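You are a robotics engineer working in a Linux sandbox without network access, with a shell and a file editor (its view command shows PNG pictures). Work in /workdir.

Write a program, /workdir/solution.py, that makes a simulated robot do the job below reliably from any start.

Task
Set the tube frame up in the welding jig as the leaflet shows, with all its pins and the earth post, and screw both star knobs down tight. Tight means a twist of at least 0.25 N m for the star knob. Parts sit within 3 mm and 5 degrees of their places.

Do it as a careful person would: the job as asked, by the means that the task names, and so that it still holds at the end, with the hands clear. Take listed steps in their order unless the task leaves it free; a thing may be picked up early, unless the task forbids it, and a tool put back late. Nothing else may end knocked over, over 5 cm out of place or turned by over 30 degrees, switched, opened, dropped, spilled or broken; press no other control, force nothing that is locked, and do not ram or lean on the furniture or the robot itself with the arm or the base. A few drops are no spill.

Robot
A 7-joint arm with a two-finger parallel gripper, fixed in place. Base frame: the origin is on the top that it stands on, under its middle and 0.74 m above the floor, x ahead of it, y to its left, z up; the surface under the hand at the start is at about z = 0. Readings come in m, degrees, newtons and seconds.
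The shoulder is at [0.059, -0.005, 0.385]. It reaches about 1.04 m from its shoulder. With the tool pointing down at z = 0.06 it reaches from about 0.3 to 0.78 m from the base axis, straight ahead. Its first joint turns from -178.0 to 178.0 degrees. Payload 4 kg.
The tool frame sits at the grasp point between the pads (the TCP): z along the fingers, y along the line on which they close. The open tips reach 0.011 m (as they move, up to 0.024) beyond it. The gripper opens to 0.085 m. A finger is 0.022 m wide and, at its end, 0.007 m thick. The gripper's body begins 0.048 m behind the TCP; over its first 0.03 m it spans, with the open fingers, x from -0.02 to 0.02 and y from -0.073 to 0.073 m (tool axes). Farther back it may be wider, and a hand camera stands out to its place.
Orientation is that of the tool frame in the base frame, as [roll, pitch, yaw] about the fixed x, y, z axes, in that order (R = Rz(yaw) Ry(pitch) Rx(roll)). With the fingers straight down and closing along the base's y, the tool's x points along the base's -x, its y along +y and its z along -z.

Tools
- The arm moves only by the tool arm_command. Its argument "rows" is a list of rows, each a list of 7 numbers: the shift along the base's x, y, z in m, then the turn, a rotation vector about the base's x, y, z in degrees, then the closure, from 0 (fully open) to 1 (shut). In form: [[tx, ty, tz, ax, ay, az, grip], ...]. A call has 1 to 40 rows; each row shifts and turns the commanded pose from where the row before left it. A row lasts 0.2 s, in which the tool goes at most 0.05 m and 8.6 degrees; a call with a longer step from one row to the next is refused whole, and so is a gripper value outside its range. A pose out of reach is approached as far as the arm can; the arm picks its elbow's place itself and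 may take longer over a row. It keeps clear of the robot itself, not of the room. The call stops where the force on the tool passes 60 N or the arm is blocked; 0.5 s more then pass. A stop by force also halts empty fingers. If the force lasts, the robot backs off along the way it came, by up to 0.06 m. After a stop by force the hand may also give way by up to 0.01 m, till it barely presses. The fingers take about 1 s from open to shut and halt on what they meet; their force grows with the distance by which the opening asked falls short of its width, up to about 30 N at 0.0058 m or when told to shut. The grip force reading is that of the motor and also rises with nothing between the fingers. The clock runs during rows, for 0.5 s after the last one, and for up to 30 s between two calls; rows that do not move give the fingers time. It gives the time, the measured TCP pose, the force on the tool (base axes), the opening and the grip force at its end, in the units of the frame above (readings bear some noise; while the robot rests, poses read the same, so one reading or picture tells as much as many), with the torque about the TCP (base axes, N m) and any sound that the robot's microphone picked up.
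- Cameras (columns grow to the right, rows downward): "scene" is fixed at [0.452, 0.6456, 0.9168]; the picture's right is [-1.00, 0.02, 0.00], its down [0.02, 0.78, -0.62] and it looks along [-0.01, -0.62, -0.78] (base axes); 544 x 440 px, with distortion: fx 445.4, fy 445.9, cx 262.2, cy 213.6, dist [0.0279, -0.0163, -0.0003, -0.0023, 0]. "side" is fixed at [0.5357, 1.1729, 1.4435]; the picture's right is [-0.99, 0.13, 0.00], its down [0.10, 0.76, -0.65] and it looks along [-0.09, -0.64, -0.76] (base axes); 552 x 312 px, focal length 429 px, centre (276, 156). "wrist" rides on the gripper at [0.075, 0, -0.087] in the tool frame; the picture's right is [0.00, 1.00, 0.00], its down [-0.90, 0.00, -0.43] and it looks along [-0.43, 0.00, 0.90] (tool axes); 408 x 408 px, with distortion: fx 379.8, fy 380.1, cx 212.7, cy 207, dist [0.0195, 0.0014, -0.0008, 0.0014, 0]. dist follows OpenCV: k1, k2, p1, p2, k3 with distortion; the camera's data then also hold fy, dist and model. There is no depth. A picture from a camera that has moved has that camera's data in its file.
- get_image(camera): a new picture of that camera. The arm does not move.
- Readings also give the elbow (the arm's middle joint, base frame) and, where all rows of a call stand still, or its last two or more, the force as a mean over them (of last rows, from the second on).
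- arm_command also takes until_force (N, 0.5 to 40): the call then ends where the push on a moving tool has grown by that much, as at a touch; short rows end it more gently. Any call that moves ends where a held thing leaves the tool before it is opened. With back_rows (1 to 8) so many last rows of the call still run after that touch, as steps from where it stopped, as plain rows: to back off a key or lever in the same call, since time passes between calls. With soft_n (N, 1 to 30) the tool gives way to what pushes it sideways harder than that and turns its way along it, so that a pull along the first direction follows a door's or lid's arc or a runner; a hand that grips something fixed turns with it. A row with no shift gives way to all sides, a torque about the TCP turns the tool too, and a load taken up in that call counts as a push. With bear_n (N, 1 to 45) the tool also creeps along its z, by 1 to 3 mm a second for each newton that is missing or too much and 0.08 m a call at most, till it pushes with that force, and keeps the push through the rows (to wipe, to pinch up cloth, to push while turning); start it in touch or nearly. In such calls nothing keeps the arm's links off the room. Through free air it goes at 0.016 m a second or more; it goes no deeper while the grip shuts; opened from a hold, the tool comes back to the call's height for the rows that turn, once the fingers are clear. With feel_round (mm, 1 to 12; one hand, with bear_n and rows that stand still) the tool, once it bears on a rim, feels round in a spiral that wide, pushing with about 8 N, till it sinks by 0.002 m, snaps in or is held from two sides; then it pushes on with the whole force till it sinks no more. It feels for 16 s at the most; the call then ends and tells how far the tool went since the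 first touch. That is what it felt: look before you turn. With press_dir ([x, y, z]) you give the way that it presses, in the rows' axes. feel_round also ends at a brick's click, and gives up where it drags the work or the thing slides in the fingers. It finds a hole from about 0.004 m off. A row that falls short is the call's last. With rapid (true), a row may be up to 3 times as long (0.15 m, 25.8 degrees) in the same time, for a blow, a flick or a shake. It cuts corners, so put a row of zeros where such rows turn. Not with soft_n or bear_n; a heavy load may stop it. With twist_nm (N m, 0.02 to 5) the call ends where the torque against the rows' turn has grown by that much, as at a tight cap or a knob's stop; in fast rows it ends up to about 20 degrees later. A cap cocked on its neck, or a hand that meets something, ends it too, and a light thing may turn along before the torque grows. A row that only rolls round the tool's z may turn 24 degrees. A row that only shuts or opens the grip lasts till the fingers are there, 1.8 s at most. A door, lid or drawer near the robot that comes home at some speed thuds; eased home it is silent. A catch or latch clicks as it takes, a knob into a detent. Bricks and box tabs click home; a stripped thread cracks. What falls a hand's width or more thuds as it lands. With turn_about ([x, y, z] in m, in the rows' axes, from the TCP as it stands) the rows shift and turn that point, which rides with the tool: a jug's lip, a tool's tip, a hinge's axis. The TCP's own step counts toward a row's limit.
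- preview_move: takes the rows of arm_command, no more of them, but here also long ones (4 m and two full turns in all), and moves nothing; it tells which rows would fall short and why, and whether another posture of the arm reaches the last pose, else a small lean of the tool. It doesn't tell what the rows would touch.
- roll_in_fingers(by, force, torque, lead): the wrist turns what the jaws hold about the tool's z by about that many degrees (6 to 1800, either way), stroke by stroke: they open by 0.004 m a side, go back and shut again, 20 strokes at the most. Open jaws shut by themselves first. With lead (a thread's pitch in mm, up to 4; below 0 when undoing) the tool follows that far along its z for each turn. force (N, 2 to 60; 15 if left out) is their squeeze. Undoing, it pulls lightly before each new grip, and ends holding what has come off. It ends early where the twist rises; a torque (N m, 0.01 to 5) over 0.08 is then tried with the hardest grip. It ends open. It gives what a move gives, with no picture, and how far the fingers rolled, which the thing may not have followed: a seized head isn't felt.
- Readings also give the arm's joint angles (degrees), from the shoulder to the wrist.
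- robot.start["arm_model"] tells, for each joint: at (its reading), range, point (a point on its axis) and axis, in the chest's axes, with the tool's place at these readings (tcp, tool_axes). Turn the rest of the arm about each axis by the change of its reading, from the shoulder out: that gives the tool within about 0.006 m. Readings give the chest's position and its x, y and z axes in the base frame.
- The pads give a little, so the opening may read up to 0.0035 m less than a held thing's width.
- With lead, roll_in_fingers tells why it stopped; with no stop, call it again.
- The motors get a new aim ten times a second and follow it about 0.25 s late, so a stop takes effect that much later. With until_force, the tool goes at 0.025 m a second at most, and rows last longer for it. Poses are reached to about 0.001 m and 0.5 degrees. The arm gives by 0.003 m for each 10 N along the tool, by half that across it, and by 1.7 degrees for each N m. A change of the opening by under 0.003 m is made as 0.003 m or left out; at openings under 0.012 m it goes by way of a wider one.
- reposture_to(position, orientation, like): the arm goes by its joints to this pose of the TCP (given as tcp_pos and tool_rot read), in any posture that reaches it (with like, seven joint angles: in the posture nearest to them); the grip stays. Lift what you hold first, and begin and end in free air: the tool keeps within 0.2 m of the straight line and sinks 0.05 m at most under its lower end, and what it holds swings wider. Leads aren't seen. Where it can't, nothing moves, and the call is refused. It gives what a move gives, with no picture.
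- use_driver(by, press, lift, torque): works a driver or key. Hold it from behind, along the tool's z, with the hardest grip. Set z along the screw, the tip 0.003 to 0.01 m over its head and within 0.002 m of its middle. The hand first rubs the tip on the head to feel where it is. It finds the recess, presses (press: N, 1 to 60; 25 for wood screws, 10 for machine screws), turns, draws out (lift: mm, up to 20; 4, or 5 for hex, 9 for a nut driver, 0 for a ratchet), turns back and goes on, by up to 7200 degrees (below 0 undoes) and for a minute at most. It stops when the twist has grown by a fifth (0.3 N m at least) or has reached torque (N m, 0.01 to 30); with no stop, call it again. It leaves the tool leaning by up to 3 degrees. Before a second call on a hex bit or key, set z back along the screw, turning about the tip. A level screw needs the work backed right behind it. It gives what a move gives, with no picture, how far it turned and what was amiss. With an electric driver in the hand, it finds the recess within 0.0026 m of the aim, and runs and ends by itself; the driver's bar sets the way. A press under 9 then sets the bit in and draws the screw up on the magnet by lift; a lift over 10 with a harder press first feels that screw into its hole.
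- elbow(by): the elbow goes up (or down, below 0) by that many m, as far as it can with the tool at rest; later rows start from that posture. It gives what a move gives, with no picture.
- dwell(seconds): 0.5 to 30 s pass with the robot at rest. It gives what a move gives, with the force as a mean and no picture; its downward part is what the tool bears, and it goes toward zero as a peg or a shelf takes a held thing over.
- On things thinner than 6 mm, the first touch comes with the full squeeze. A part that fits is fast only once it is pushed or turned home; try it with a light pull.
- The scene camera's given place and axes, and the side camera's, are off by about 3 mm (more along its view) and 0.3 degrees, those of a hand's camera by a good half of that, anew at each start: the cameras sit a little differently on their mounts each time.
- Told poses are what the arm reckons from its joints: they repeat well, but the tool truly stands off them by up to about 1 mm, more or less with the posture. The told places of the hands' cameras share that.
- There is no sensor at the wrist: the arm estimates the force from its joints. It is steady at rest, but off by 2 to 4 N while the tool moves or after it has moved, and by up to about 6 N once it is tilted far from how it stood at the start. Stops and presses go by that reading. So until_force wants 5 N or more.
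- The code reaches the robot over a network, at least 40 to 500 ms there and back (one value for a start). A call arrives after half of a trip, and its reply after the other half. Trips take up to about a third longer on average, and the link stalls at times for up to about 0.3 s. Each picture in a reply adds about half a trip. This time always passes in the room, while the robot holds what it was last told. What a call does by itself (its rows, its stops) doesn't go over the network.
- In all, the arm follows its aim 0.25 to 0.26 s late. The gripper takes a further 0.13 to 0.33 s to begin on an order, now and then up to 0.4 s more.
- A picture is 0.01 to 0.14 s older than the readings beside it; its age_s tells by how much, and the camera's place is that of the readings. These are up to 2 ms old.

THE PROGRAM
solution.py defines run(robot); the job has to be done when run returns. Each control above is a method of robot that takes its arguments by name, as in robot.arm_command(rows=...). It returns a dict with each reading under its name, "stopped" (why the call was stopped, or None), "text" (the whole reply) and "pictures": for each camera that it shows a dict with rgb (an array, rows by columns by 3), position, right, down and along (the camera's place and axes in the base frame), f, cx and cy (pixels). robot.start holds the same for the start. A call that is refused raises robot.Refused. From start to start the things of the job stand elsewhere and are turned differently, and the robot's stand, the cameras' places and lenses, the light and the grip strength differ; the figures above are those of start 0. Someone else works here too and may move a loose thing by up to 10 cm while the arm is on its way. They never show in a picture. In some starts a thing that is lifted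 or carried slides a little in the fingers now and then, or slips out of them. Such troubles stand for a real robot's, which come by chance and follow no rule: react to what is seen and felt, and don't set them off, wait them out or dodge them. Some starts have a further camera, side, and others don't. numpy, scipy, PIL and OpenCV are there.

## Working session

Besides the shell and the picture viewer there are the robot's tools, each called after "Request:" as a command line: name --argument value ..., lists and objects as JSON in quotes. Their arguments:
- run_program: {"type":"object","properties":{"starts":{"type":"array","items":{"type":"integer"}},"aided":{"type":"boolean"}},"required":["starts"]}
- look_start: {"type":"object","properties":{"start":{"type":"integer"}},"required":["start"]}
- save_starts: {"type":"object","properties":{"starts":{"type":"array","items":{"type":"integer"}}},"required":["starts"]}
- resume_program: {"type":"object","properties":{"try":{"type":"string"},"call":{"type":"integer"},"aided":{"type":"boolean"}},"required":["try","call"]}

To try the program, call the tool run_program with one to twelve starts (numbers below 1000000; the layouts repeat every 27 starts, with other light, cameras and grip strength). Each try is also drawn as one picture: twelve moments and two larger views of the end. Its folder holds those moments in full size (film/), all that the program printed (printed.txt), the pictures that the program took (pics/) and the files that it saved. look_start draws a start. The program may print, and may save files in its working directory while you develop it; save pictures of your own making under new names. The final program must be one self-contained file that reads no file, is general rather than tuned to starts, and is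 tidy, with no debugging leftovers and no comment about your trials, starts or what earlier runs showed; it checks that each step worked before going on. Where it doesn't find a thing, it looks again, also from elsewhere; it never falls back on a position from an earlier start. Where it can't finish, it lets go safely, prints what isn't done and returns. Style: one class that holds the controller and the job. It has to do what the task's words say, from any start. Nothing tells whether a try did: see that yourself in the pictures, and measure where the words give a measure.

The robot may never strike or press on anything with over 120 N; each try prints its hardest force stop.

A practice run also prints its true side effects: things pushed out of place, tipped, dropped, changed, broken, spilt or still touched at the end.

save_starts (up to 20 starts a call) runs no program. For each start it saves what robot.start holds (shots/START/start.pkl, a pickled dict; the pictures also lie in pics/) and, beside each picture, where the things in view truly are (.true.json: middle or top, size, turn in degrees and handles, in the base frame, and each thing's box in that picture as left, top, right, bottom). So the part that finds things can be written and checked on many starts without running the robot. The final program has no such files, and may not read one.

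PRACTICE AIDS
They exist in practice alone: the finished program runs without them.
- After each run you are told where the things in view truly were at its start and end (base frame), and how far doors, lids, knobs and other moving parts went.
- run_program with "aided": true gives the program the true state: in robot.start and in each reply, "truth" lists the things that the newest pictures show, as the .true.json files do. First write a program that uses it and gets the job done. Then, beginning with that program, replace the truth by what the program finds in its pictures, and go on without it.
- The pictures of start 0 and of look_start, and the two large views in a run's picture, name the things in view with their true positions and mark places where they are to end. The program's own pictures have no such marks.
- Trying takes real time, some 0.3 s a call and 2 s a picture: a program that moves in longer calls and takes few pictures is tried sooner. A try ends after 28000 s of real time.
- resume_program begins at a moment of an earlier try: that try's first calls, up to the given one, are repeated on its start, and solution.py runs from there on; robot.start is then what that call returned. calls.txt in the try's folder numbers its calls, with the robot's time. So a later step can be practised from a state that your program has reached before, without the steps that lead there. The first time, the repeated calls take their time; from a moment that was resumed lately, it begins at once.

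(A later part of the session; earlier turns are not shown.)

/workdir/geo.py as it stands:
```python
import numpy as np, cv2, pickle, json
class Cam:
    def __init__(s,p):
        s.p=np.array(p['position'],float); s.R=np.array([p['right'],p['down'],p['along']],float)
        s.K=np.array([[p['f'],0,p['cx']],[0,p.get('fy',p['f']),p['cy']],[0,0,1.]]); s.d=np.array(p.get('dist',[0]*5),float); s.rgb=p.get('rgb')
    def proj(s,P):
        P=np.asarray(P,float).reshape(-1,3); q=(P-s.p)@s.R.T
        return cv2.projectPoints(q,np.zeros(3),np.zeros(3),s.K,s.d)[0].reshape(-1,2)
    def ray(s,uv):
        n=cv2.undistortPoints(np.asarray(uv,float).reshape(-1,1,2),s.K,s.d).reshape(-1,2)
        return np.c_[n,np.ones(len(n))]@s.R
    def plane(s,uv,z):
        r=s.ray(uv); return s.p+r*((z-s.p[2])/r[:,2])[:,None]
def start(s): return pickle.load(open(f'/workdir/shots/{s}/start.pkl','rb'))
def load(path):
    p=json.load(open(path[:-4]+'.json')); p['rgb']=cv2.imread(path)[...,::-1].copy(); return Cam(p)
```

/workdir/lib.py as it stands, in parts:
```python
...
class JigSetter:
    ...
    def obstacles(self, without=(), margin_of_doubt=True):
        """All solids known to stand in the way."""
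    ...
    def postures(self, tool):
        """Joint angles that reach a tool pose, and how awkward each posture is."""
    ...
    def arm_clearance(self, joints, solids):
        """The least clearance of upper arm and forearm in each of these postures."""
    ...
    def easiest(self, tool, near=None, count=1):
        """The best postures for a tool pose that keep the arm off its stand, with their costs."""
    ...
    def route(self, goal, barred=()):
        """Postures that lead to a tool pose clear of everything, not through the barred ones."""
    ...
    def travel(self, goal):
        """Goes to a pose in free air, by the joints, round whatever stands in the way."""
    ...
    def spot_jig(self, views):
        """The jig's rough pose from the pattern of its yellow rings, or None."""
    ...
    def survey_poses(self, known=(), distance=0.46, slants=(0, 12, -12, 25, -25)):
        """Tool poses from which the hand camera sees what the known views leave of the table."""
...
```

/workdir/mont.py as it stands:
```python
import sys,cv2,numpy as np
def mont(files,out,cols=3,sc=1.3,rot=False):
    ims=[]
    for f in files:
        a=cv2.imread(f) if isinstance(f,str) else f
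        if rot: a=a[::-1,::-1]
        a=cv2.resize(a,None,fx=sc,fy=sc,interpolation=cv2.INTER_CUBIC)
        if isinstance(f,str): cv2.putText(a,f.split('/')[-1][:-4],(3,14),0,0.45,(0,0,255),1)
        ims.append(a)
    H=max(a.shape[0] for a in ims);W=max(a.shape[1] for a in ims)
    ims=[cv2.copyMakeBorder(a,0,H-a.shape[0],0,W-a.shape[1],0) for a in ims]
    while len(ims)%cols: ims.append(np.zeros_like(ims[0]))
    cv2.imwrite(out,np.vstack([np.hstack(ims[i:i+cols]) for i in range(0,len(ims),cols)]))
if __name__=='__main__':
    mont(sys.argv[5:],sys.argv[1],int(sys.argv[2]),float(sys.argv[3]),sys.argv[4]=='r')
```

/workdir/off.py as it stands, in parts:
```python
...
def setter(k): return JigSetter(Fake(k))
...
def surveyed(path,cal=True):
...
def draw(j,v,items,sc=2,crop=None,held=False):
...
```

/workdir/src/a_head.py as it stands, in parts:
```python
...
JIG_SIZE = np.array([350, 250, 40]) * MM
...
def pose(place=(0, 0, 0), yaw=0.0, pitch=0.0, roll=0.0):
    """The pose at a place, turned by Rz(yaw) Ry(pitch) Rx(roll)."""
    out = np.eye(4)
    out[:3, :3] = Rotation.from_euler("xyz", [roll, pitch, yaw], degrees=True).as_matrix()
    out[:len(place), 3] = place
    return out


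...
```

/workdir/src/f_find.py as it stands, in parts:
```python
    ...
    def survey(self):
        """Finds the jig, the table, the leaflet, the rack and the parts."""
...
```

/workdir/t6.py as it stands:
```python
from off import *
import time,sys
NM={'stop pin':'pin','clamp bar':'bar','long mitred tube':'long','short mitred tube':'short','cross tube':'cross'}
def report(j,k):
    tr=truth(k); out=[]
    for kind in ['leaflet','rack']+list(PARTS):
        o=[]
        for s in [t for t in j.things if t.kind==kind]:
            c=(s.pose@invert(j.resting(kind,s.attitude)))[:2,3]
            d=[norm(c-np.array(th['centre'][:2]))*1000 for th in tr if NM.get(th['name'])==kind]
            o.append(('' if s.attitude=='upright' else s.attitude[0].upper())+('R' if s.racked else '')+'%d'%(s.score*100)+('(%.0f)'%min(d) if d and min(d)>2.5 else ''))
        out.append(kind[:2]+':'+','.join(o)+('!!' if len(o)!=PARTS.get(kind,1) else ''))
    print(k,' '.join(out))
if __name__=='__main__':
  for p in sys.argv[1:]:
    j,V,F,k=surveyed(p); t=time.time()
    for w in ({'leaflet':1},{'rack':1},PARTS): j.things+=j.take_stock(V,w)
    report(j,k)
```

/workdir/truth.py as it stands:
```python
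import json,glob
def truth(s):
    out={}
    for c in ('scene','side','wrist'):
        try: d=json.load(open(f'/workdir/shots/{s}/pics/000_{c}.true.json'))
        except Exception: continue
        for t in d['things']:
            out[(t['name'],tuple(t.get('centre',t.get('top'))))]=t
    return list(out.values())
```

Request:
run_program --starts '[1,3,5,6,7,12,13,14,17,23,24,25]'

```text
start 1: the program ran to its end; ended at 121 s after 47 calls; force stops 0; side effects: none; picture: runs/009_start1/film.png
truly, at the start (base frame, m): short mitred tube middle [0.219, -0.339, 0.013], turned -39.0 degrees; long mitred tube middle [0.296, -0.08, 0.013], turned 10.0 degrees; cross tube middle [0.328, -0.319, 0.013], turned -86.0 degrees; clamp bar middle [0.352, 0.367, 0.006], turned 4.0 degrees; short mitred tube middle [0.602, -0.328, 0.013], turned -174.0 degrees; long mitred tube middle [0.325, -0.15, 0.013], turned 0.0 degrees; cross tube middle [0.455, -0.238, 0.013], turned -118.0 degrees; clamp bar middle [0.545, 0.461, 0.006], turned -152.0 degrees; stop pin middle [0.322, 0.425, 0.02], turned 141.0 degrees; stop pin middle [0.226, 0.446, 0.02], turned 3.0 degrees; stop pin middle [0.124, 0.343, 0.02], turned 69.0 degrees; stop pin middle [0.222, 0.397, 0.02], turned -32.0 degrees; stop pin middle [0.272, 0.648, 0.02], turned -95.0 degrees; stop pin middle [0.373, 0.438, 0.02], turned 106.0 degrees; stop pin middle [0.035, 0.523, 0.02], turned -116.0 degrees; stop pin middle [0.412, 0.198, 0.02], turned -52.0 degrees
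truly, at the end (base frame, m): short mitred tube middle [0.219, -0.339, 0.013], turned -39.0 degrees; long mitred tube middle [0.296, -0.08, 0.013], turned 10.0 degrees; cross tube middle [0.328, -0.319, 0.013], turned -86.0 degrees; clamp bar middle [0.352, 0.367, 0.006], turned 4.0 degrees; short mitred tube middle [0.602, -0.328, 0.013], turned -174.0 degrees; long mitred tube middle [0.325, -0.15, 0.013], turned 0.0 degrees; cross tube middle [0.455, -0.238, 0.013], turned -118.0 degrees; clamp bar middle [0.545, 0.461, 0.006], turned -152.0 degrees; stop pin middle [0.322, 0.425, 0.02], turned 141.0 degrees; stop pin middle [0.226, 0.446, 0.02], turned 3.0 degrees; stop pin middle [0.124, 0.343, 0.02], turned 69.0 degrees; stop pin middle [0.222, 0.397, 0.02], turned -32.0 degrees; stop pin middle [0.272, 0.648, 0.02], turned -95.0 degrees; stop pin middle [0.373, 0.438, 0.02], turned 106.0 degrees; stop pin middle [0.035, 0.523, 0.02], turned -116.0 degrees; stop pin middle [0.412, 0.198, 0.02], turned -52.0 degrees
views 15 things 22 real 242

start 3: the program ran to its end; ended at 59 s after 27 calls; force stops 0; side effects: none; picture: runs/009_start3/film.png
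truly, at the start (base frame, m): short mitred tube middle [0.109, -0.35, 0.013], turned -35.0 degrees; long mitred tube middle [0.214, -0.27, 0.013], turned -42.0 degrees; cross tube middle [0.167, -0.519, 0.013], turned -154.0 degrees; clamp bar middle [0.553, 0.057, 0.006], turned -49.0 degrees; short mitred tube middle [0.034, -0.464, 0.013], turned -163.0 degrees; long mitred tube middle [0.212, -0.358, 0.013], turned -42.0 degrees; cross tube middle [0.224, -0.599, 0.013], turned 73.0 degrees; clamp bar middle [0.639, 0.079, 0.006], turned -41.0 degrees; stop pin middle [0.655, -0.029, 0.02], turned -61.0 degrees; stop pin middle [0.37, 0.231, 0.02], turned 147.0 degrees; stop pin middle [0.512, 0.172, 0.02], turned -174.0 degrees; stop pin middle [0.845, 0.011, 0.02], turned -123.0 degrees; stop pin middle [0.804, 0.047, 0.02], turned -72.0 degrees; stop pin middle [0.575, 0.362, 0.02], turned 8.0 degrees; stop pin middle [0.754, 0.194, 0.02], turned -180.0 degrees; stop pin middle [0.367, 0.164, 0.02], turned -18.0 degrees
truly, at the end (base frame, m): short mitred tube middle [0.109, -0.35, 0.013], turned -35.0 degrees; long mitred tube middle [0.214, -0.27, 0.013], turned -42.0 degrees; cross tube middle [0.167, -0.519, 0.013], turned -154.0 degrees; clamp bar middle [0.553, 0.057, 0.006], turned -49.0 degrees; short mitred tube middle [0.034, -0.464, 0.013], turned -163.0 degrees; long mitred tube middle [0.212, -0.358, 0.013], turned -42.0 degrees; cross tube middle [0.224, -0.599, 0.013], turned 73.0 degrees; clamp bar middle [0.639, 0.079, 0.006], turned -41.0 degrees; stop pin middle [0.655, -0.029, 0.02], turned -61.0 degrees; stop pin middle [0.37, 0.231, 0.02], turned 147.0 degrees; stop pin middle [0.512, 0.172, 0.02], turned -174.0 degrees; stop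 pin middle [0.845, 0.011, 0.02], turned -123.0 degrees; stop pin middle [0.804, 0.047, 0.02], turned -72.0 degrees; stop pin middle [0.575, 0.362, 0.02], turned 8.0 degrees; stop pin middle [0.754, 0.194, 0.02], turned -180.0 degrees; stop pin middle [0.367, 0.164, 0.02], turned -18.0 degrees
views 13 things 22 real 115

start 5: the program ran to its end; ended at 92 s after 42 calls; force stops 0; side effects: none; picture: runs/009_start5/film.png
truly, at the start (base frame, m): short mitred tube middle [0.288, -0.281, 0.013], turned -166.0 degrees; long mitred tube middle [0.267, -0.132, 0.013], turned 2.0 degrees; cross tube middle [0.506, -0.347, 0.013], turned 80.0 degrees; clamp bar middle [0.48, 0.247, 0.006], turned -78.0 degrees; short mitred tube middle [0.335, -0.408, 0.013], turned -36.0 degrees; long mitred tube middle [0.348, -0.206, 0.013], turned 0.0 degrees; cross tube middle [0.575, -0.18, 0.013], turned 9.0 degrees; clamp bar middle [0.297, 0.371, 0.006], turned 1.0 degrees; stop pin middle [0.625, 0.386, 0.02], turned -29.0 degrees; stop pin middle [0.151, 0.529, 0.02], turned 141.0 degrees; stop pin middle [0.161, 0.296, 0.02], turned 171.0 degrees; stop pin middle [0.233, 0.583, 0.02], turned 72.0 degrees; stop pin middle [0.582, 0.498, 0.02], turned 70.0 degrees; stop pin middle [0.588, 0.447, 0.02], turned 68.0 degrees; stop pin middle [0.569, 0.392, 0.02], turned 178.0 degrees; stop pin middle [0.358, 0.409, 0.012], turned -2.0 degrees
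truly, at the end (base frame, m): short mitred tube middle [0.288, -0.281, 0.013], turned -166.0 degrees; long mitred tube middle [0.267, -0.132, 0.013], turned 2.0 degrees; cross tube middle [0.506, -0.347, 0.013], turned 80.0 degrees; clamp bar middle [0.48, 0.247, 0.006], turned -78.0 degrees; short mitred tube middle [0.335, -0.408, 0.013], turned -36.0 degrees; long mitred tube middle [0.348, -0.206, 0.013], turned 0.0 degrees; cross tube middle [0.575, -0.18, 0.013], turned 9.0 degrees; clamp bar middle [0.297, 0.371, 0.006], turned 1.0 degrees; stop pin middle [0.625, 0.386, 0.02], turned -29.0 degrees; stop pin middle [0.151, 0.529, 0.02], turned 141.0 degrees; stop pin middle [0.161, 0.296, 0.02], turned 171.0 degrees; stop pin middle [0.233, 0.583, 0.02], turned 72.0 degrees; stop pin middle [0.582, 0.498, 0.02], turned 70.0 degrees; stop pin middle [0.588, 0.447, 0.02], turned 68.0 degrees; stop pin middle [0.569, 0.392, 0.02], turned 178.0 degrees; stop pin middle [0.358, 0.409, 0.012], turned -2.0 degrees
views 16 things 22 real 193

start 6: the program ran to its end; ended at 72 s after 29 calls; force stops 0; side effects: none; picture: runs/009_start6/film.png
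truly, at the start (base frame, m): short mitred tube middle [0.064, -0.291, 0.013], turned -42.0 degrees; long mitred tube middle [0.163, -0.213, 0.013], turned -39.0 degrees; cross tube middle [0.281, -0.446, 0.013], turned -136.0 degrees; clamp bar middle [0.55, 0.055, 0.006], turned -45.0 degrees; short mitred tube middle [0.031, -0.328, 0.013], turned -45.0 degrees; long mitred tube middle [0.167, -0.319, 0.013], turned -46.0 degrees; cross tube middle [-0.014, -0.457, 0.013], turned 61.0 degrees; clamp bar middle [0.556, 0.138, 0.006], turned -37.0 degrees; stop pin middle [0.57, 0.431, 0.02], turned -126.0 degrees; stop pin middle [0.504, -0.12, 0.02], turned 83.0 degrees; stop pin middle [0.443, 0.188, 0.02], turned 87.0 degrees; stop pin middle [0.424, 0.37, 0.02], turned -55.0 degrees; stop pin middle [0.707, 0.303, 0.02], turned -39.0 degrees; stop pin middle [0.792, 0.108, 0.02], turned -49.0 degrees; stop pin middle [0.777, 0.002, 0.02], turned -99.0 degrees; stop pin middle [0.766, 0.228, 0.02], turned -146.0 degrees
truly, at the end (base frame, m): short mitred tube middle [0.064, -0.291, 0.013], turned -42.0 degrees; long mitred tube middle [0.163, -0.213, 0.013], turned -39.0 degrees; cross tube middle [0.281, -0.446, 0.013], turned -136.0 degrees; clamp bar middle [0.55, 0.055, 0.006], turned -45.0 degrees; short mitred tube middle [0.031, -0.328, 0.013], turned -45.0 degrees; long mitred tube middle [0.167, -0.319, 0.013], turned -46.0 degrees; cross tube middle [-0.014, -0.457, 0.013], turned 61.0 degrees; clamp bar middle [0.556, 0.138, 0.006], turned -37.0 degrees; stop pin middle [0.57, 0.431, 0.02], turned -126.0 degrees; stop pin middle [0.504, -0.12, 0.02], turned 83.0 degrees; stop pin middle [0.443, 0.188, 0.02], turned 87.0 degrees; stop pin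 middle [0.424, 0.37, 0.02], turned -55.0 degrees; stop pin middle [0.707, 0.303, 0.02], turned -39.0 degrees; stop pin middle [0.792, 0.108, 0.02], turned -49.0 degrees; stop pin middle [0.777, 0.002, 0.02], turned -99.0 degrees; stop pin middle [0.766, 0.228, 0.02], turned -146.0 degrees
views 13 things 22 real 169

start 7: the program ran to its end; ended at 78 s after 34 calls; force stops 0; side effects: none; picture: runs/009_start7/film.png
truly, at the start (base frame, m): short mitred tube middle [0.379, -0.233, 0.013], turned 117.0 degrees; long mitred tube middle [0.349, -0.026, 0.013], turned -7.0 degrees; cross tube middle [0.634, -0.184, 0.013], turned -168.0 degrees; clamp bar middle [0.466, 0.344, 0.006], turned 89.0 degrees; short mitred tube middle [0.195, -0.236, 0.013], turned -89.0 degrees; long mitred tube middle [0.353, -0.106, 0.013], turned 1.0 degrees; cross tube middle [0.569, -0.323, 0.013], turned -19.0 degrees; clamp bar middle [0.058, 0.414, 0.006], turned 72.0 degrees; stop pin middle [0.22, 0.406, 0.02], turned 51.0 degrees; stop pin middle [0.542, 0.689, 0.02], turned 2.0 degrees; stop pin middle [0.363, 0.673, 0.02], turned -168.0 degrees; stop pin middle [0.46, 0.558, 0.026], turned -83.0 degrees; stop pin middle [0.535, 0.563, 0.02], turned 37.0 degrees; stop pin middle [0.365, 0.515, 0.02], turned -37.0 degrees; stop pin middle [0.387, 0.394, 0.02], turned -170.0 degrees; stop pin middle [0.526, 0.491, 0.02], turned 26.0 degrees
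truly, at the end (base frame, m): short mitred tube middle [0.379, -0.233, 0.013], turned 117.0 degrees; long mitred tube middle [0.349, -0.026, 0.013], turned -7.0 degrees; cross tube middle [0.634, -0.184, 0.013], turned -168.0 degrees; clamp bar middle [0.466, 0.344, 0.006], turned 89.0 degrees; short mitred tube middle [0.195, -0.236, 0.013], turned -89.0 degrees; long mitred tube middle [0.353, -0.106, 0.013], turned 1.0 degrees; cross tube middle [0.569, -0.323, 0.013], turned -19.0 degrees; clamp bar middle [0.058, 0.414, 0.006], turned 72.0 degrees; stop pin middle [0.22, 0.406, 0.02], turned 51.0 degrees; stop pin middle [0.542, 0.689, 0.02], turned 2.0 degrees; stop pin middle [0.363, 0.673, 0.02], turned -168.0 degrees; stop pin middle [0.46, 0.558, 0.026], turned -83.0 degrees; stop pin middle [0.535, 0.563, 0.02], turned 37.0 degrees; stop pin middle [0.365, 0.515, 0.02], turned -37.0 degrees; stop pin middle [0.387, 0.394, 0.02], turned -170.0 degrees; stop pin middle [0.526, 0.491, 0.02], turned 26.0 degrees
views 14 things 22 real 172

start 12: the program ran to its end; ended at 101 s after 35 calls; force stops 0; side effects: none; picture: runs/009_start12/film.png
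truly, at the start (base frame, m): short mitred tube middle [0.24, -0.548, 0.013], turned 64.0 degrees; long mitred tube middle [0.123, -0.239, 0.013], turned -40.0 degrees; cross tube middle [-0.075, -0.478, 0.013], turned 144.0 degrees; clamp bar middle [0.667, -0.064, 0.006], turned -24.0 degrees; short mitred tube middle [0.02, -0.417, 0.013], turned -42.0 degrees; long mitred tube middle [0.097, -0.374, 0.013], turned -38.0 degrees; cross tube middle [0.03, -0.592, 0.013], turned -108.0 degrees; clamp bar middle [0.751, -0.004, 0.006], turned -32.0 degrees; stop pin middle [0.648, 0.266, 0.02], turned -111.0 degrees; stop pin middle [0.474, 0.052, 0.02], turned 5.0 degrees; stop pin middle [0.444, 0.334, 0.02], turned 10.0 degrees; stop pin middle [0.546, 0.113, 0.02], turned -169.0 degrees; stop pin middle [0.629, 0.319, 0.02], turned -104.0 degrees; stop pin middle [0.457, -0.132, 0.02], turned -92.0 degrees; stop pin middle [0.499, 0.426, 0.02], turned -1.0 degrees; stop pin middle [0.493, -0.082, 0.02], turned -173.0 degrees
truly, at the end (base frame, m): short mitred tube middle [0.24, -0.548, 0.013], turned 64.0 degrees; long mitred tube middle [0.123, -0.239, 0.013], turned -40.0 degrees; cross tube middle [-0.075, -0.478, 0.013], turned 144.0 degrees; clamp bar middle [0.667, -0.064, 0.006], turned -24.0 degrees; short mitred tube middle [0.02, -0.417, 0.013], turned -42.0 degrees; long mitred tube middle [0.097, -0.374, 0.013], turned -38.0 degrees; cross tube middle [0.03, -0.592, 0.013], turned -108.0 degrees; clamp bar middle [0.751, -0.004, 0.006], turned -32.0 degrees; stop pin middle [0.648, 0.266, 0.02], turned -111.0 degrees; stop pin middle [0.474, 0.052, 0.02], turned 5.0 degrees; stop pin middle [0.444, 0.334, 0.02], turned 10.0 degrees; stop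 pin middle [0.546, 0.113, 0.02], turned -169.0 degrees; stop pin middle [0.629, 0.319, 0.02], turned -104.0 degrees; stop pin middle [0.457, -0.132, 0.02], turned -92.0 degrees; stop pin middle [0.499, 0.426, 0.02], turned -1.0 degrees; stop pin middle [0.493, -0.082, 0.02], turned -173.0 degrees
views 14 things 22 real 218

start 13: the program ran to its end; ended at 98 s after 41 calls; force stops 0; side effects: none; picture: runs/009_start13/film.png
truly, at the start (base frame, m): short mitred tube middle [0.187, -0.251, 0.013], turned 169.0 degrees; long mitred tube middle [0.253, -0.171, 0.013], turned -44.0 degrees; clamp bar middle [0.589, 0.133, 0.006], turned -44.0 degrees; short mitred tube middle [0.395, -0.49, 0.013], turned -142.0 degrees; long mitred tube middle [0.494, -0.122, 0.013], turned 34.0 degrees; cross tube middle [0.127, -0.354, 0.013], turned -45.0 degrees; clamp bar middle [0.565, 0.442, 0.006], turned 35.0 degrees; stop pin middle [0.777, 0.148, 0.02], turned -143.0 degrees; stop pin middle [0.815, 0.334, 0.02], turned 45.0 degrees; stop pin middle [0.675, 0.394, 0.02], turned -179.0 degrees; stop pin middle [0.753, 0.313, 0.02], turned 26.0 degrees; stop pin middle [0.719, 0.051, 0.02], turned -84.0 degrees; stop pin middle [0.675, 0.127, 0.02], turned -95.0 degrees; stop pin middle [0.631, 0.181, 0.02], turned -150.0 degrees; stop pin middle [0.873, 0.096, 0.02], turned 50.0 degrees; copper earth post middle [0.791, -0.017, 0.031], turned 120.0 degrees
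truly, at the end (base frame, m): short mitred tube middle [0.187, -0.251, 0.013], turned 169.0 degrees; long mitred tube middle [0.253, -0.171, 0.013], turned -44.0 degrees; cross tube middle [0.276, -0.467, 0.013], turned -118.0 degrees; clamp bar middle [0.589, 0.133, 0.006], turned -44.0 degrees; short mitred tube middle [0.395, -0.49, 0.013], turned -142.0 degrees; long mitred tube middle [0.494, -0.122, 0.013], turned 34.0 degrees; cross tube middle [0.127, -0.354, 0.013], turned -45.0 degrees; clamp bar middle [0.565, 0.442, 0.006], turned 35.0 degrees; stop pin middle [0.777, 0.148, 0.02], turned -143.0 degrees; stop pin middle [0.815, 0.334, 0.02], turned 45.0 degrees; stop pin middle [0.675, 0.394, 0.02], turned -179.0 degrees; stop pin middle [0.753, 0.313, 0.02], turned 26.0 degrees; stop pin middle [0.719, 0.051, 0.02], turned -84.0 degrees; stop pin middle [0.675, 0.127, 0.02], turned -95.0 degrees; stop pin middle [0.631, 0.181, 0.02], turned -150.0 degrees; stop pin middle [0.873, 0.096, 0.02], turned 50.0 degrees
views 15 things 22 real 231

start 14: the program ran to its end; ended at 72 s after 27 calls; force stops 0; side effects: none; picture: runs/009_start14/film.png
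truly, at the start (base frame, m): short mitred tube middle [0.146, -0.392, 0.013], turned -43.0 degrees; long mitred tube middle [0.232, -0.281, 0.013], turned -40.0 degrees; cross tube middle [-0.039, -0.405, 0.013], turned -36.0 degrees; clamp bar middle [0.606, 0.005, 0.006], turned 142.0 degrees; short mitred tube middle [0.074, -0.385, 0.013], turned -45.0 degrees; long mitred tube middle [0.167, -0.313, 0.013], turned -52.0 degrees; cross tube middle [0.328, -0.5, 0.013], turned 0.0 degrees; clamp bar middle [0.635, 0.061, 0.006], turned -44.0 degrees; stop pin middle [0.788, 0.207, 0.02], turned -166.0 degrees; stop pin middle [0.508, 0.32, 0.02], turned -72.0 degrees; stop pin middle [0.533, 0.176, 0.012], turned -47.0 degrees; stop pin middle [0.744, -0.09, 0.02], turned 11.0 degrees; stop pin middle [0.732, 0.256, 0.02], turned -53.0 degrees; stop pin middle [0.474, 0.116, 0.02], turned -66.0 degrees; stop pin middle [0.832, -0.029, 0.02], turned -158.0 degrees; stop pin middle [0.579, -0.076, 0.02], turned 103.0 degrees
truly, at the end (base frame, m): short mitred tube middle [0.146, -0.392, 0.013], turned -43.0 degrees; long mitred tube middle [0.232, -0.281, 0.013], turned -40.0 degrees; cross tube middle [-0.039, -0.405, 0.013], turned -36.0 degrees; clamp bar middle [0.606, 0.005, 0.006], turned 142.0 degrees; short mitred tube middle [0.074, -0.385, 0.013], turned -45.0 degrees; long mitred tube middle [0.167, -0.313, 0.013], turned -52.0 degrees; cross tube middle [0.328, -0.5, 0.013], turned 0.0 degrees; clamp bar middle [0.635, 0.061, 0.006], turned -44.0 degrees; stop pin middle [0.788, 0.207, 0.02], turned -166.0 degrees; stop pin middle [0.508, 0.32, 0.02], turned -72.0 degrees; stop pin middle [0.533, 0.176, 0.012], turned -47.0 degrees; stop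 pin middle [0.744, -0.09, 0.02], turned 11.0 degrees; stop pin middle [0.732, 0.256, 0.02], turned -53.0 degrees; stop pin middle [0.474, 0.116, 0.02], turned -66.0 degrees; stop pin middle [0.832, -0.029, 0.02], turned -158.0 degrees; stop pin middle [0.579, -0.076, 0.02], turned 103.0 degrees
views 13 things 22 real 183

start 17: the program ran to its end; ended at 59 s after 31 calls; force stops 0; side effects: none; picture: runs/009_start17/film.png
truly, at the start (base frame, m): short mitred tube middle [0.269, -0.249, 0.013], turned -146.0 degrees; long mitred tube middle [0.408, 0.056, 0.013], turned -1.0 degrees; cross tube middle [0.425, -0.123, 0.013], turned -105.0 degrees; clamp bar middle [0.398, 0.539, 0.006], turned -1.0 degrees; short mitred tube middle [0.284, -0.134, 0.013], turned 168.0 degrees; long mitred tube middle [0.291, -0.017, 0.013], turned -5.0 degrees; cross tube middle [0.627, 0.005, 0.013], turned 1.0 degrees; clamp bar middle [0.126, 0.732, 0.006], turned 159.0 degrees; stop pin middle [0.36, 0.488, 0.02], turned 73.0 degrees; stop pin middle [0.568, 0.75, 0.02], turned 155.0 degrees; stop pin middle [0.601, 0.608, 0.02], turned -101.0 degrees; stop pin middle [0.415, 0.777, 0.02], turned -8.0 degrees; stop pin middle [0.466, 0.599, 0.02], turned -153.0 degrees; stop pin middle [0.243, 0.577, 0.02], turned 128.0 degrees; stop pin middle [0.163, 0.46, 0.02], turned 56.0 degrees; stop pin middle [0.31, 0.488, 0.02], turned -122.0 degrees
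truly, at the end (base frame, m): short mitred tube middle [0.269, -0.249, 0.013], turned -146.0 degrees; long mitred tube middle [0.408, 0.056, 0.013], turned -1.0 degrees; cross tube middle [0.425, -0.123, 0.013], turned -105.0 degrees; clamp bar middle [0.398, 0.539, 0.006], turned -1.0 degrees; short mitred tube middle [0.284, -0.134, 0.013], turned 168.0 degrees; long mitred tube middle [0.291, -0.017, 0.013], turned -5.0 degrees; cross tube middle [0.627, 0.005, 0.013], turned 1.0 degrees; clamp bar middle [0.126, 0.732, 0.006], turned 159.0 degrees; stop pin middle [0.36, 0.488, 0.02], turned 73.0 degrees; stop pin middle [0.568, 0.75, 0.02], turned 155.0 degrees; stop pin middle [0.601, 0.608, 0.02], turned -101.0 degrees; stop pin middle [0.415, 0.777, 0.02], turned -8.0 degrees; stop pin middle [0.466, 0.599, 0.02], turned -153.0 degrees; stop pin middle [0.243, 0.577, 0.02], turned 128.0 degrees; stop pin middle [0.163, 0.46, 0.02], turned 56.0 degrees; stop pin middle [0.31, 0.488, 0.02], turned -122.0 degrees
views 11 things 21 real 172

start 23: the program ran to its end; ended at 45 s after 15 calls; force stops 0; side effects: none; picture: runs/009_start23/film.png
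truly, at the start (base frame, m): short mitred tube middle [0.094, -0.412, 0.013], turned -47.0 degrees; long mitred tube middle [0.15, -0.301, 0.013], turned -44.0 degrees; cross tube middle [-0.011, -0.552, 0.013], turned 17.0 degrees; clamp bar middle [0.529, -0.028, 0.006], turned -53.0 degrees; short mitred tube middle [0.003, -0.385, 0.013], turned -45.0 degrees; long mitred tube middle [0.084, -0.322, 0.013], turned -44.0 degrees; cross tube middle [0.208, -0.548, 0.013], turned -119.0 degrees; clamp bar middle [0.601, 0.038, 0.006], turned -22.0 degrees; stop pin middle [0.775, 0.073, 0.02], turned 136.0 degrees; stop pin middle [0.607, 0.279, 0.02], turned 89.0 degrees; stop pin middle [0.763, -0.127, 0.02], turned 161.0 degrees; stop pin middle [0.419, 0.077, 0.02], turned 9.0 degrees; stop pin middle [0.525, 0.327, 0.02], turned 93.0 degrees; stop pin middle [0.699, -0.079, 0.02], turned 40.0 degrees; stop pin middle [0.443, 0.248, 0.02], turned 160.0 degrees; stop pin middle [0.719, 0.21, 0.02], turned 31.0 degrees
truly, at the end (base frame, m): short mitred tube middle [0.094, -0.412, 0.013], turned -47.0 degrees; long mitred tube middle [0.15, -0.301, 0.013], turned -44.0 degrees; cross tube middle [-0.011, -0.552, 0.013], turned 17.0 degrees; clamp bar middle [0.529, -0.028, 0.006], turned -53.0 degrees; short mitred tube middle [0.003, -0.385, 0.013], turned -45.0 degrees; long mitred tube middle [0.084, -0.322, 0.013], turned -44.0 degrees; cross tube middle [0.208, -0.548, 0.013], turned -119.0 degrees; clamp bar middle [0.601, 0.038, 0.006], turned -22.0 degrees; stop pin middle [0.775, 0.073, 0.02], turned 136.0 degrees; stop pin middle [0.607, 0.279, 0.02], turned 89.0 degrees; stop pin middle [0.763, -0.127, 0.02], turned 161.0 degrees; stop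 pin middle [0.419, 0.077, 0.02], turned 9.0 degrees; stop pin middle [0.525, 0.327, 0.02], turned 93.0 degrees; stop pin middle [0.699, -0.079, 0.02], turned 40.0 degrees; stop pin middle [0.443, 0.248, 0.02], turned 160.0 degrees; stop pin middle [0.719, 0.21, 0.02], turned 31.0 degrees
views 6 things 14 real 124

start 24: the program ran to its end; ended at 70 s after 36 calls; force stops 0; side effects: none; picture: runs/009_start24/film.png
truly, at the start (base frame, m): short mitred tube middle [0.2, -0.229, 0.013], turned -10.0 degrees; long mitred tube middle [0.314, -0.099, 0.013], turned 1.0 degrees; cross tube middle [0.373, -0.284, 0.013], turned 0.0 degrees; clamp bar middle [0.416, 0.301, 0.006], turned -76.0 degrees; short mitred tube middle [0.2, -0.302, 0.013], turned 8.0 degrees; long mitred tube middle [0.287, -0.167, 0.013], turned -1.0 degrees; cross tube middle [0.549, -0.254, 0.013], turned -122.0 degrees; clamp bar middle [0.387, 0.437, 0.006], turned -168.0 degrees; stop pin middle [0.175, 0.689, 0.02], turned -89.0 degrees; stop pin middle [0.604, 0.513, 0.02], turned 154.0 degrees; stop pin middle [0.592, 0.388, 0.02], turned 168.0 degrees; stop pin middle [0.314, 0.615, 0.02], turned 42.0 degrees; stop pin middle [0.486, 0.528, 0.02], turned -42.0 degrees; stop pin middle [0.517, 0.341, 0.02], turned -60.0 degrees; stop pin middle [0.167, 0.45, 0.02], turned 175.0 degrees; stop pin middle [0.247, 0.344, 0.02], turned -135.0 degrees
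truly, at the end (base frame, m): short mitred tube middle [0.2, -0.229, 0.013], turned -10.0 degrees; long mitred tube middle [0.314, -0.099, 0.013], turned 1.0 degrees; cross tube middle [0.373, -0.284, 0.013], turned 0.0 degrees; clamp bar middle [0.416, 0.301, 0.006], turned -76.0 degrees; short mitred tube middle [0.2, -0.302, 0.013], turned 8.0 degrees; long mitred tube middle [0.287, -0.167, 0.013], turned -1.0 degrees; cross tube middle [0.549, -0.254, 0.013], turned -122.0 degrees; clamp bar middle [0.387, 0.437, 0.006], turned -168.0 degrees; stop pin middle [0.175, 0.689, 0.02], turned -89.0 degrees; stop pin middle [0.604, 0.513, 0.02], turned 154.0 degrees; stop pin middle [0.592, 0.388, 0.02], turned 168.0 degrees; stop pin middle [0.314, 0.615, 0.02], turned 42.0 degrees; stop pin middle [0.486, 0.528, 0.02], turned -42.0 degrees; stop pin middle [0.517, 0.341, 0.02], turned -60.0 degrees; stop pin middle [0.167, 0.45, 0.02], turned 175.0 degrees; stop pin middle [0.247, 0.344, 0.02], turned -135.0 degrees
views 14 things 22 real 198

start 25: the program ran to its end; ended at 87 s after 38 calls; force stops 0; side effects: none; picture: runs/009_start25/film.png
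truly, at the start (base frame, m): short mitred tube middle [0.213, -0.261, 0.013], turned -2.0 degrees; long mitred tube middle [0.398, -0.158, 0.013], turned 0.0 degrees; cross tube middle [0.501, -0.386, 0.013], turned 74.0 degrees; clamp bar middle [0.403, 0.342, 0.006], turned 1.0 degrees; short mitred tube middle [0.288, -0.42, 0.013], turned 149.0 degrees; long mitred tube middle [0.387, -0.201, 0.013], turned -1.0 degrees; cross tube middle [0.604, -0.228, 0.013], turned 52.0 degrees; clamp bar middle [0.48, 0.398, 0.006], turned -4.0 degrees; stop pin middle [0.084, 0.507, 0.02], turned 79.0 degrees; stop pin middle [0.281, 0.567, 0.012], turned -174.0 degrees; stop pin middle [0.196, 0.606, 0.02], turned 42.0 degrees; stop pin middle [0.46, 0.599, 0.02], turned 10.0 degrees; stop pin middle [0.482, 0.228, 0.02], turned -45.0 degrees; stop pin middle [0.36, 0.512, 0.026], turned 96.0 degrees; stop pin middle [0.199, 0.451, 0.02], turned -9.0 degrees; stop pin middle [0.15, 0.284, 0.02], turned -113.0 degrees
truly, at the end (base frame, m): short mitred tube middle [0.213, -0.261, 0.013], turned -2.0 degrees; long mitred tube middle [0.398, -0.158, 0.013], turned 0.0 degrees; cross tube middle [0.501, -0.386, 0.013], turned 74.0 degrees; clamp bar middle [0.403, 0.342, 0.006], turned 1.0 degrees; short mitred tube middle [0.288, -0.42, 0.013], turned 149.0 degrees; long mitred tube middle [0.387, -0.201, 0.013], turned -1.0 degrees; cross tube middle [0.604, -0.228, 0.013], turned 52.0 degrees; clamp bar middle [0.48, 0.398, 0.006], turned -4.0 degrees; stop pin middle [0.084, 0.507, 0.02], turned 79.0 degrees; stop pin middle [0.281, 0.567, 0.012], turned -174.0 degrees; stop pin middle [0.196, 0.606, 0.02], turned 42.0 degrees; stop pin middle [0.46, 0.599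, 0.02], turned 10.0 degrees; stop pin middle [0.482, 0.228, 0.02], turned -45.0 degrees; stop pin middle [0.36, 0.512, 0.026], turned 96.0 degrees; stop pin middle [0.199, 0.451, 0.02], turned -9.0 degrees; stop pin middle [0.15, 0.284, 0.02], turned -113.0 degrees
views 15 things 22 real 174
```

```bash
cd /workdir
cat >> off.py <<'EOF'
def stocked(path):
    j,V,F,k=surveyed(path,False); d=pickle.load(open(f'/workdir/runs/{path}/survey.pkl','rb'))
    j.things=d['things']; j.jig=j.things[0]; j.mount_error=d['error']; j.wood=d['wood']; j.calibrated=True; j.level=j.jig.pose[2,3]-JIG_SIZE[2]
    j.reading=dict(j.reading); j.hops=0
    def repose(tool,q): j.reading['joint angles']=q; j.aim=j.tool=tool; j.hops+=1; return True
    j.repose=repose
    return j,V,F,k
EOF
cat > t10.py <<'EOF'
from t6 import *
for p in sorted(glob.glob('runs/009_*')):
    j,V,F,k=stocked(p[5:]); report(j,k)
EOF
python3 t10.py; cat runs/009_start23/calls.txt | cut -c1-220; python3 - <<'EOF'
import sys; sys.path.insert(0,'/workdir')
from off import *
from mont import mont
j,V,F,k=stocked('009_start17')
mont([draw(j,v,[(t.kind,t.pose) for t in j.things[1:]],1) for v in V[:8]],'/workdir/v/m.png',4,0.95)
print(j.table[2:6,3]+j.table[2:6,:3]@j.jig.pose[:3,3])
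j,V,F,k=stocked('009_start23')
print(j.table[2:6,3]+j.table[2:6,:3]@j.jig.pose[:3,3])
EOF
```

```text
1 le:145 ra:176 ba:161,157 po:123 lo:157,153 sh:165,155 cr:162,152 kn:156,152 pi:153,148,147,143,141,140,137,136
12 le:130 ra:180 ba:165,161 po:120 lo:157,151 sh:165,158 cr:162,153 kn:161,159 pi:149,146,145,143,143,142,139,138
13 le:126 ra:180 ba:165,162 po:I106 lo:156,153 sh:161(3),161 cr:167(3),158(184) kn:159,142 pi:150,150,148,148,147,145,145,136
14 le:128 ra:175 ba:165,162 po:148 lo:158,152 sh:161,156 cr:163,154 kn:163,159 pi:154,151,146,143,139,L133,133,128
17 le:141 ra:179 ba:167,159 po:!! lo:160,155 sh:168,147 cr:164,161 kn:160,157 pi:153,151,151,148,146,145,131,125
23 le:113 ra:120 ba:163,108 po:!! lo:153,153 sh:154,154 cr:132(3)!! kn:161,143 pi:144,139!!
24 le:97 ra:173 ba:166,158 po:117 lo:154,152 sh:161,160 cr:159,149 kn:157,130 pi:143,139,135,135,133,131,131,130
25 le:106 ra:169 ba:163,162 po:110 lo:155,144 sh:160,156 cr:162,154 kn:157,143 pi:151,151,150,R142,142,142,132,L128
3 le:122 ra:176 ba:169,163 po:132 lo:158,153 sh:166,163 cr:164,163 kn:160,141 pi:149,148,148,147,144,141,141,108
5 le:154 ra:178 ba:168,164 po:114 lo:156,147 sh:167,157 cr:161,158 kn:159,155 pi:149,146,146,144,144,143,142,L137
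6 le:132 ra:175 ba:168,166 po:121 lo:158,137(3) sh:162(3),162(4) cr:163(3),159 kn:150,149 pi:152,146,146,145,143,141,I140,138
7 le:106 ra:170 ba:166,155 po:140 lo:162,157 sh:161(3),158 cr:160(3),157 kn:163,154 pi:R153,151,147,146(3),144,142,136(3),128
1 7.0 s reposture_to
2 7.5 s get_image
3 10.8 s reposture_to
4 11.2 s get_image
5 14.7 s reposture_to
6 15.1 s get_image
7 19.1 s reposture_to
8 21.6 s reposture_to
9 24.2 s reposture_to
10 26.8 s reposture_to
11 27.2 s get_image
12 29.2 s reposture_to
13 29.6 s get_image
14 43.9 s reposture_to
15 44.3 s get_image
[-0.4249 -0.6647 -0.4551 -0.6453]
[-0.4096 -0.637  -0.4654 -0.653 ]
```

View /workdir/v/m.png

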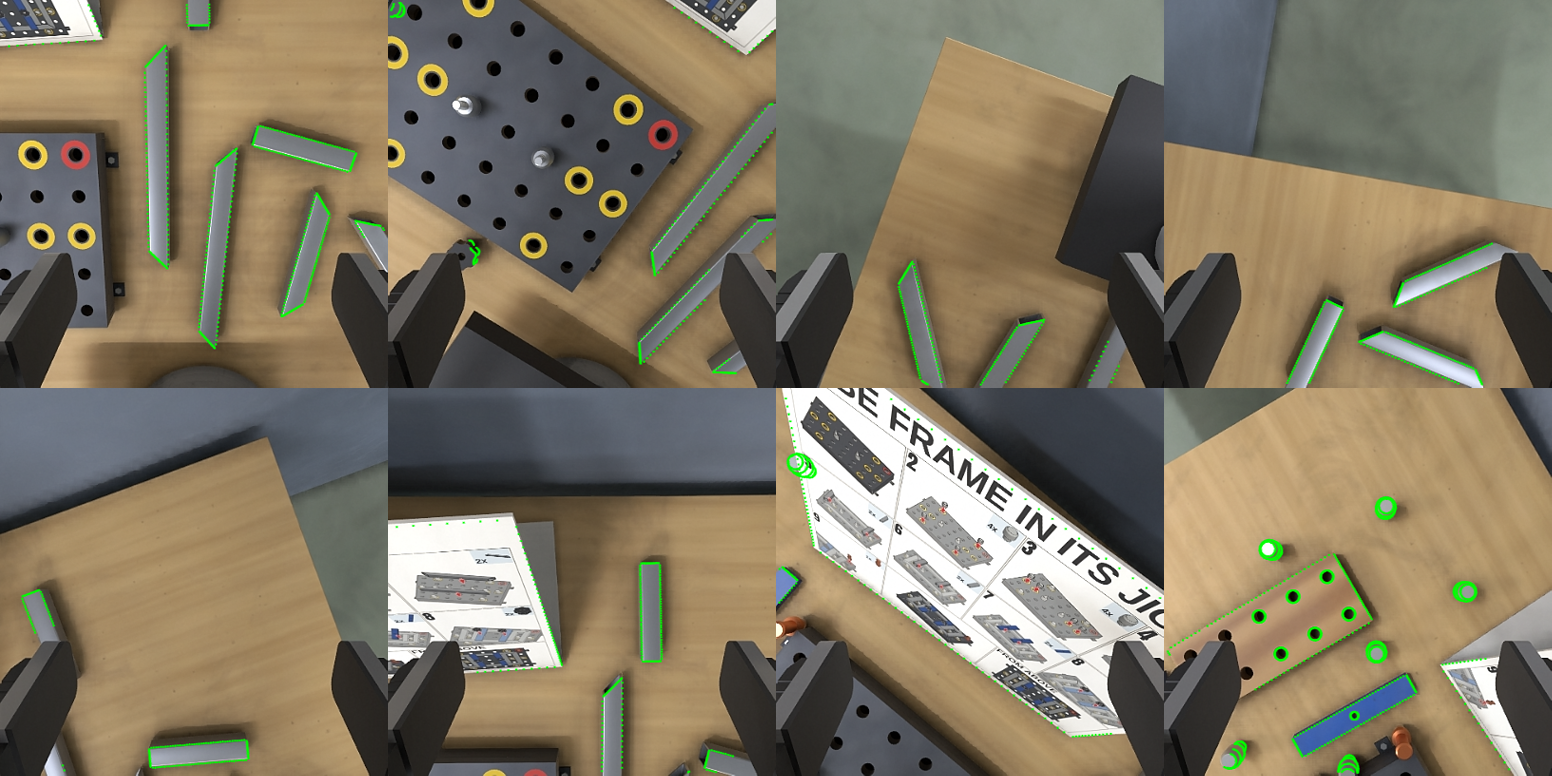

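```bash
cd /workdir && cat > t9.py <<'EOF'
from off import *
j,V,F,k=stocked('009_start23')
j.things=[j.jig,Record(kind='unseen',pose=j.jig.pose@pose((0,0,-.04)),doubt=0.)]
j.travel(V[0].tool)
for v in V: print(v.tool[:3,3])
P=j.survey_poses(V[:1])
for tools in P:
    for n,T in enumerate(tools):
        q0=np.array(j.reading['joint angles']); h=j.hops
        try: j.travel(T); print('ok',n,T[:3,3],j.reading['joint angles'].round(),j.hops-h); break
        except Setback as e: print('   fail',n,T[:3,3].round(2),j.easiest(T,q0)[0].round(),j.arm_clearance([q0],j.obstacles()).round(3))
EOF
python3 t9.py | head -30; python3 -c "
import sys; sys.path.insert(0,'/workdir')
from off import *
print(setter(0).limits)"
```

```text
[0.4071 0.0023 0.3662]
[0.343  0.201  0.3669]
[ 0.345  -0.1966  0.3664]
[-0.2389 -0.1425  0.3734]
[-0.0803 -0.269   0.3742]
[ 0.1355 -0.2592  0.3733]
ok 0 [-0.2951 -0.1881  0.3738] [-148.   -1.    1.  120.    8.   36.  -17.] 3
ok 0 [-0.0553 -0.2977  0.3738] [ -87.    3.   -0.  116.   28.   66. -106.] 2
ok 0 [ 0.0848 -0.5851  0.3738] [-90.  23.  -0.  90.  -6.  43.  14.] 1
ok 0 [ 0.3227 -0.4116  0.3738] [-57.  10.  -0. 107.   2.  37.  -5.] 1
ok 0 [ 0.594  -0.2239  0.3738] [-24.  22.  -0.  91.  -2.  42.   5.] 1
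ok 0 [0.7479 0.0569 0.3738] [ 6. 37. -0. 66.  3. 52. -7.] 1
ok 0 [0.6657 0.2453 0.3738] [23. 31. -0. 75.  1. 48. -3.] 1
ok 0 [0.4449 0.3802 0.3738] [46. 17. -0. 98.  4. 39. -9.] 1
ok 0 [0.1649 0.1739 0.3738] [ 37. -14.  14. 130. -24.  68. 106.] 2
[[-175. -126. -175.    2. -175. -117. -175.]
 [ 175.  126.  175.  145.  175.  117.  175.]]
```

```bash
cd /workdir && cat > t9.py <<'EOF'
from off import *
j,V,F,k=stocked('009_start23')
j.things=[j.jig,Record(kind='unseen',pose=j.jig.pose@pose((0,0,-.04)),doubt=0.)]
j.travel(V[2].tool)
P=j.survey_poses(V[:3])
for tools in P[:4]:
    for n,T in enumerate(tools):
        q0=np.array(j.reading['joint angles']); h=j.hops
        try: j.travel(T); print('ok',n,T[:3,3],j.reading['joint angles'].round(),j.hops-h); break
        except Setback as e: print('   fail',n,T[:3,3].round(2),j.easiest(T,q0)[0].round(),j.arm_clearance([q0],j.obstacles()).round(3))
for v in V[3:]: print(v.tool[:3,3],j.easiest(v.tool)[0].round())
for n in (1,2,3): print(j.spot_jig(V[:n]) is not None)
from mont import mont
mont([draw(j,v,[],1) for v in V[:6]],'/workdir/v/m.png',6,0.6)
EOF
python3 t9.py | head -30; cat runs/009_start23/printed.txt
```

```text
   fail 0 [-0.14 -0.01  0.35] [[-159.  -13.   15.  128.    4.   65.   12.]] [0.034]
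ok 1 [-0.1142 -0.0422  0.354 ] [-167.  -15.    0.  129.   -0.   66.   27.] 3
ok 0 [-0.3297 -0.2289  0.3738] [-145.    6.   -0.  112.   10.   37.  -22.] 2
ok 0 [-0.0558 -0.298   0.3738] [ -87.    3.   -0.  116.   28.   65. -106.] 1
ok 0 [ 0.006  -0.4763  0.3738] [-95.   9.  -0. 109.   3.  37.  -7.] 1
[-0.2389 -0.1425  0.3734] [[-164.  -10.    0.  128.  -16.   40.   35.]]
[-0.0803 -0.269   0.3742] [[-149.  -14.  -14.  130.  -25.   45.   50.]]
[ 0.1355 -0.2592  0.3733] [[ -44.   -4.    0.  123.   28.   66. -109.]]
False
False
True
views 6 things 14 real 124
```

View /workdir/v/m.png

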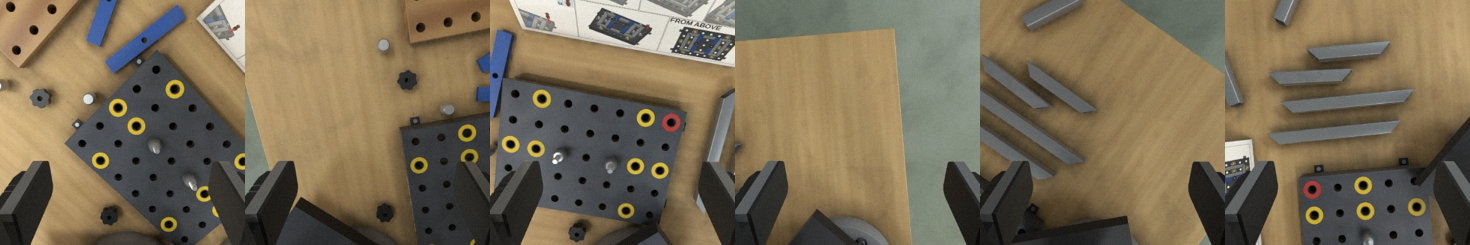

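```bash
cd /workdir && cat > t9.py <<'EOF'
from off import *
j,V,F,k=stocked('009_start23')
j.things=[j.jig,Record(kind='unseen',pose=j.jig.pose@pose((0,0,-.04)),doubt=0.)]
j.travel(V[2].tool)
P=j.survey_poses(V[:3]); print(len(P))
Q,c=j.postures(V[5].tool)
for q in Q[np.argsort(c)[:40:5]]:
    j.reading['joint angles']=q
    try: r=len(j.route(P[5][0]))
    except Setback as e: r=e
    print(q.round(),j.arm_clearance([q],j.obstacles()).round(3),r)
EOF
python3 t9.py | head -30
```

```text
11
[ -44.   -4.    0.  123.   28.   66. -109.] [0.019] 1
[  26.   -9.   61.  123.   35.   72. -119.] [0.05] 1
[-135.  -21.  -69.  123.    6.   58.  -77.] [0.043] no clear way to the place
[-114.   -9.  -61.  123. -160.  -61.   83.] [-0.033] 1
[-142.  -29.  -68.  123.   -5.   57.  -63.] [0.05] no clear way to the place
[  54.  -29.   68.  123. -135.  -91.   38.] [0.05] 1
```

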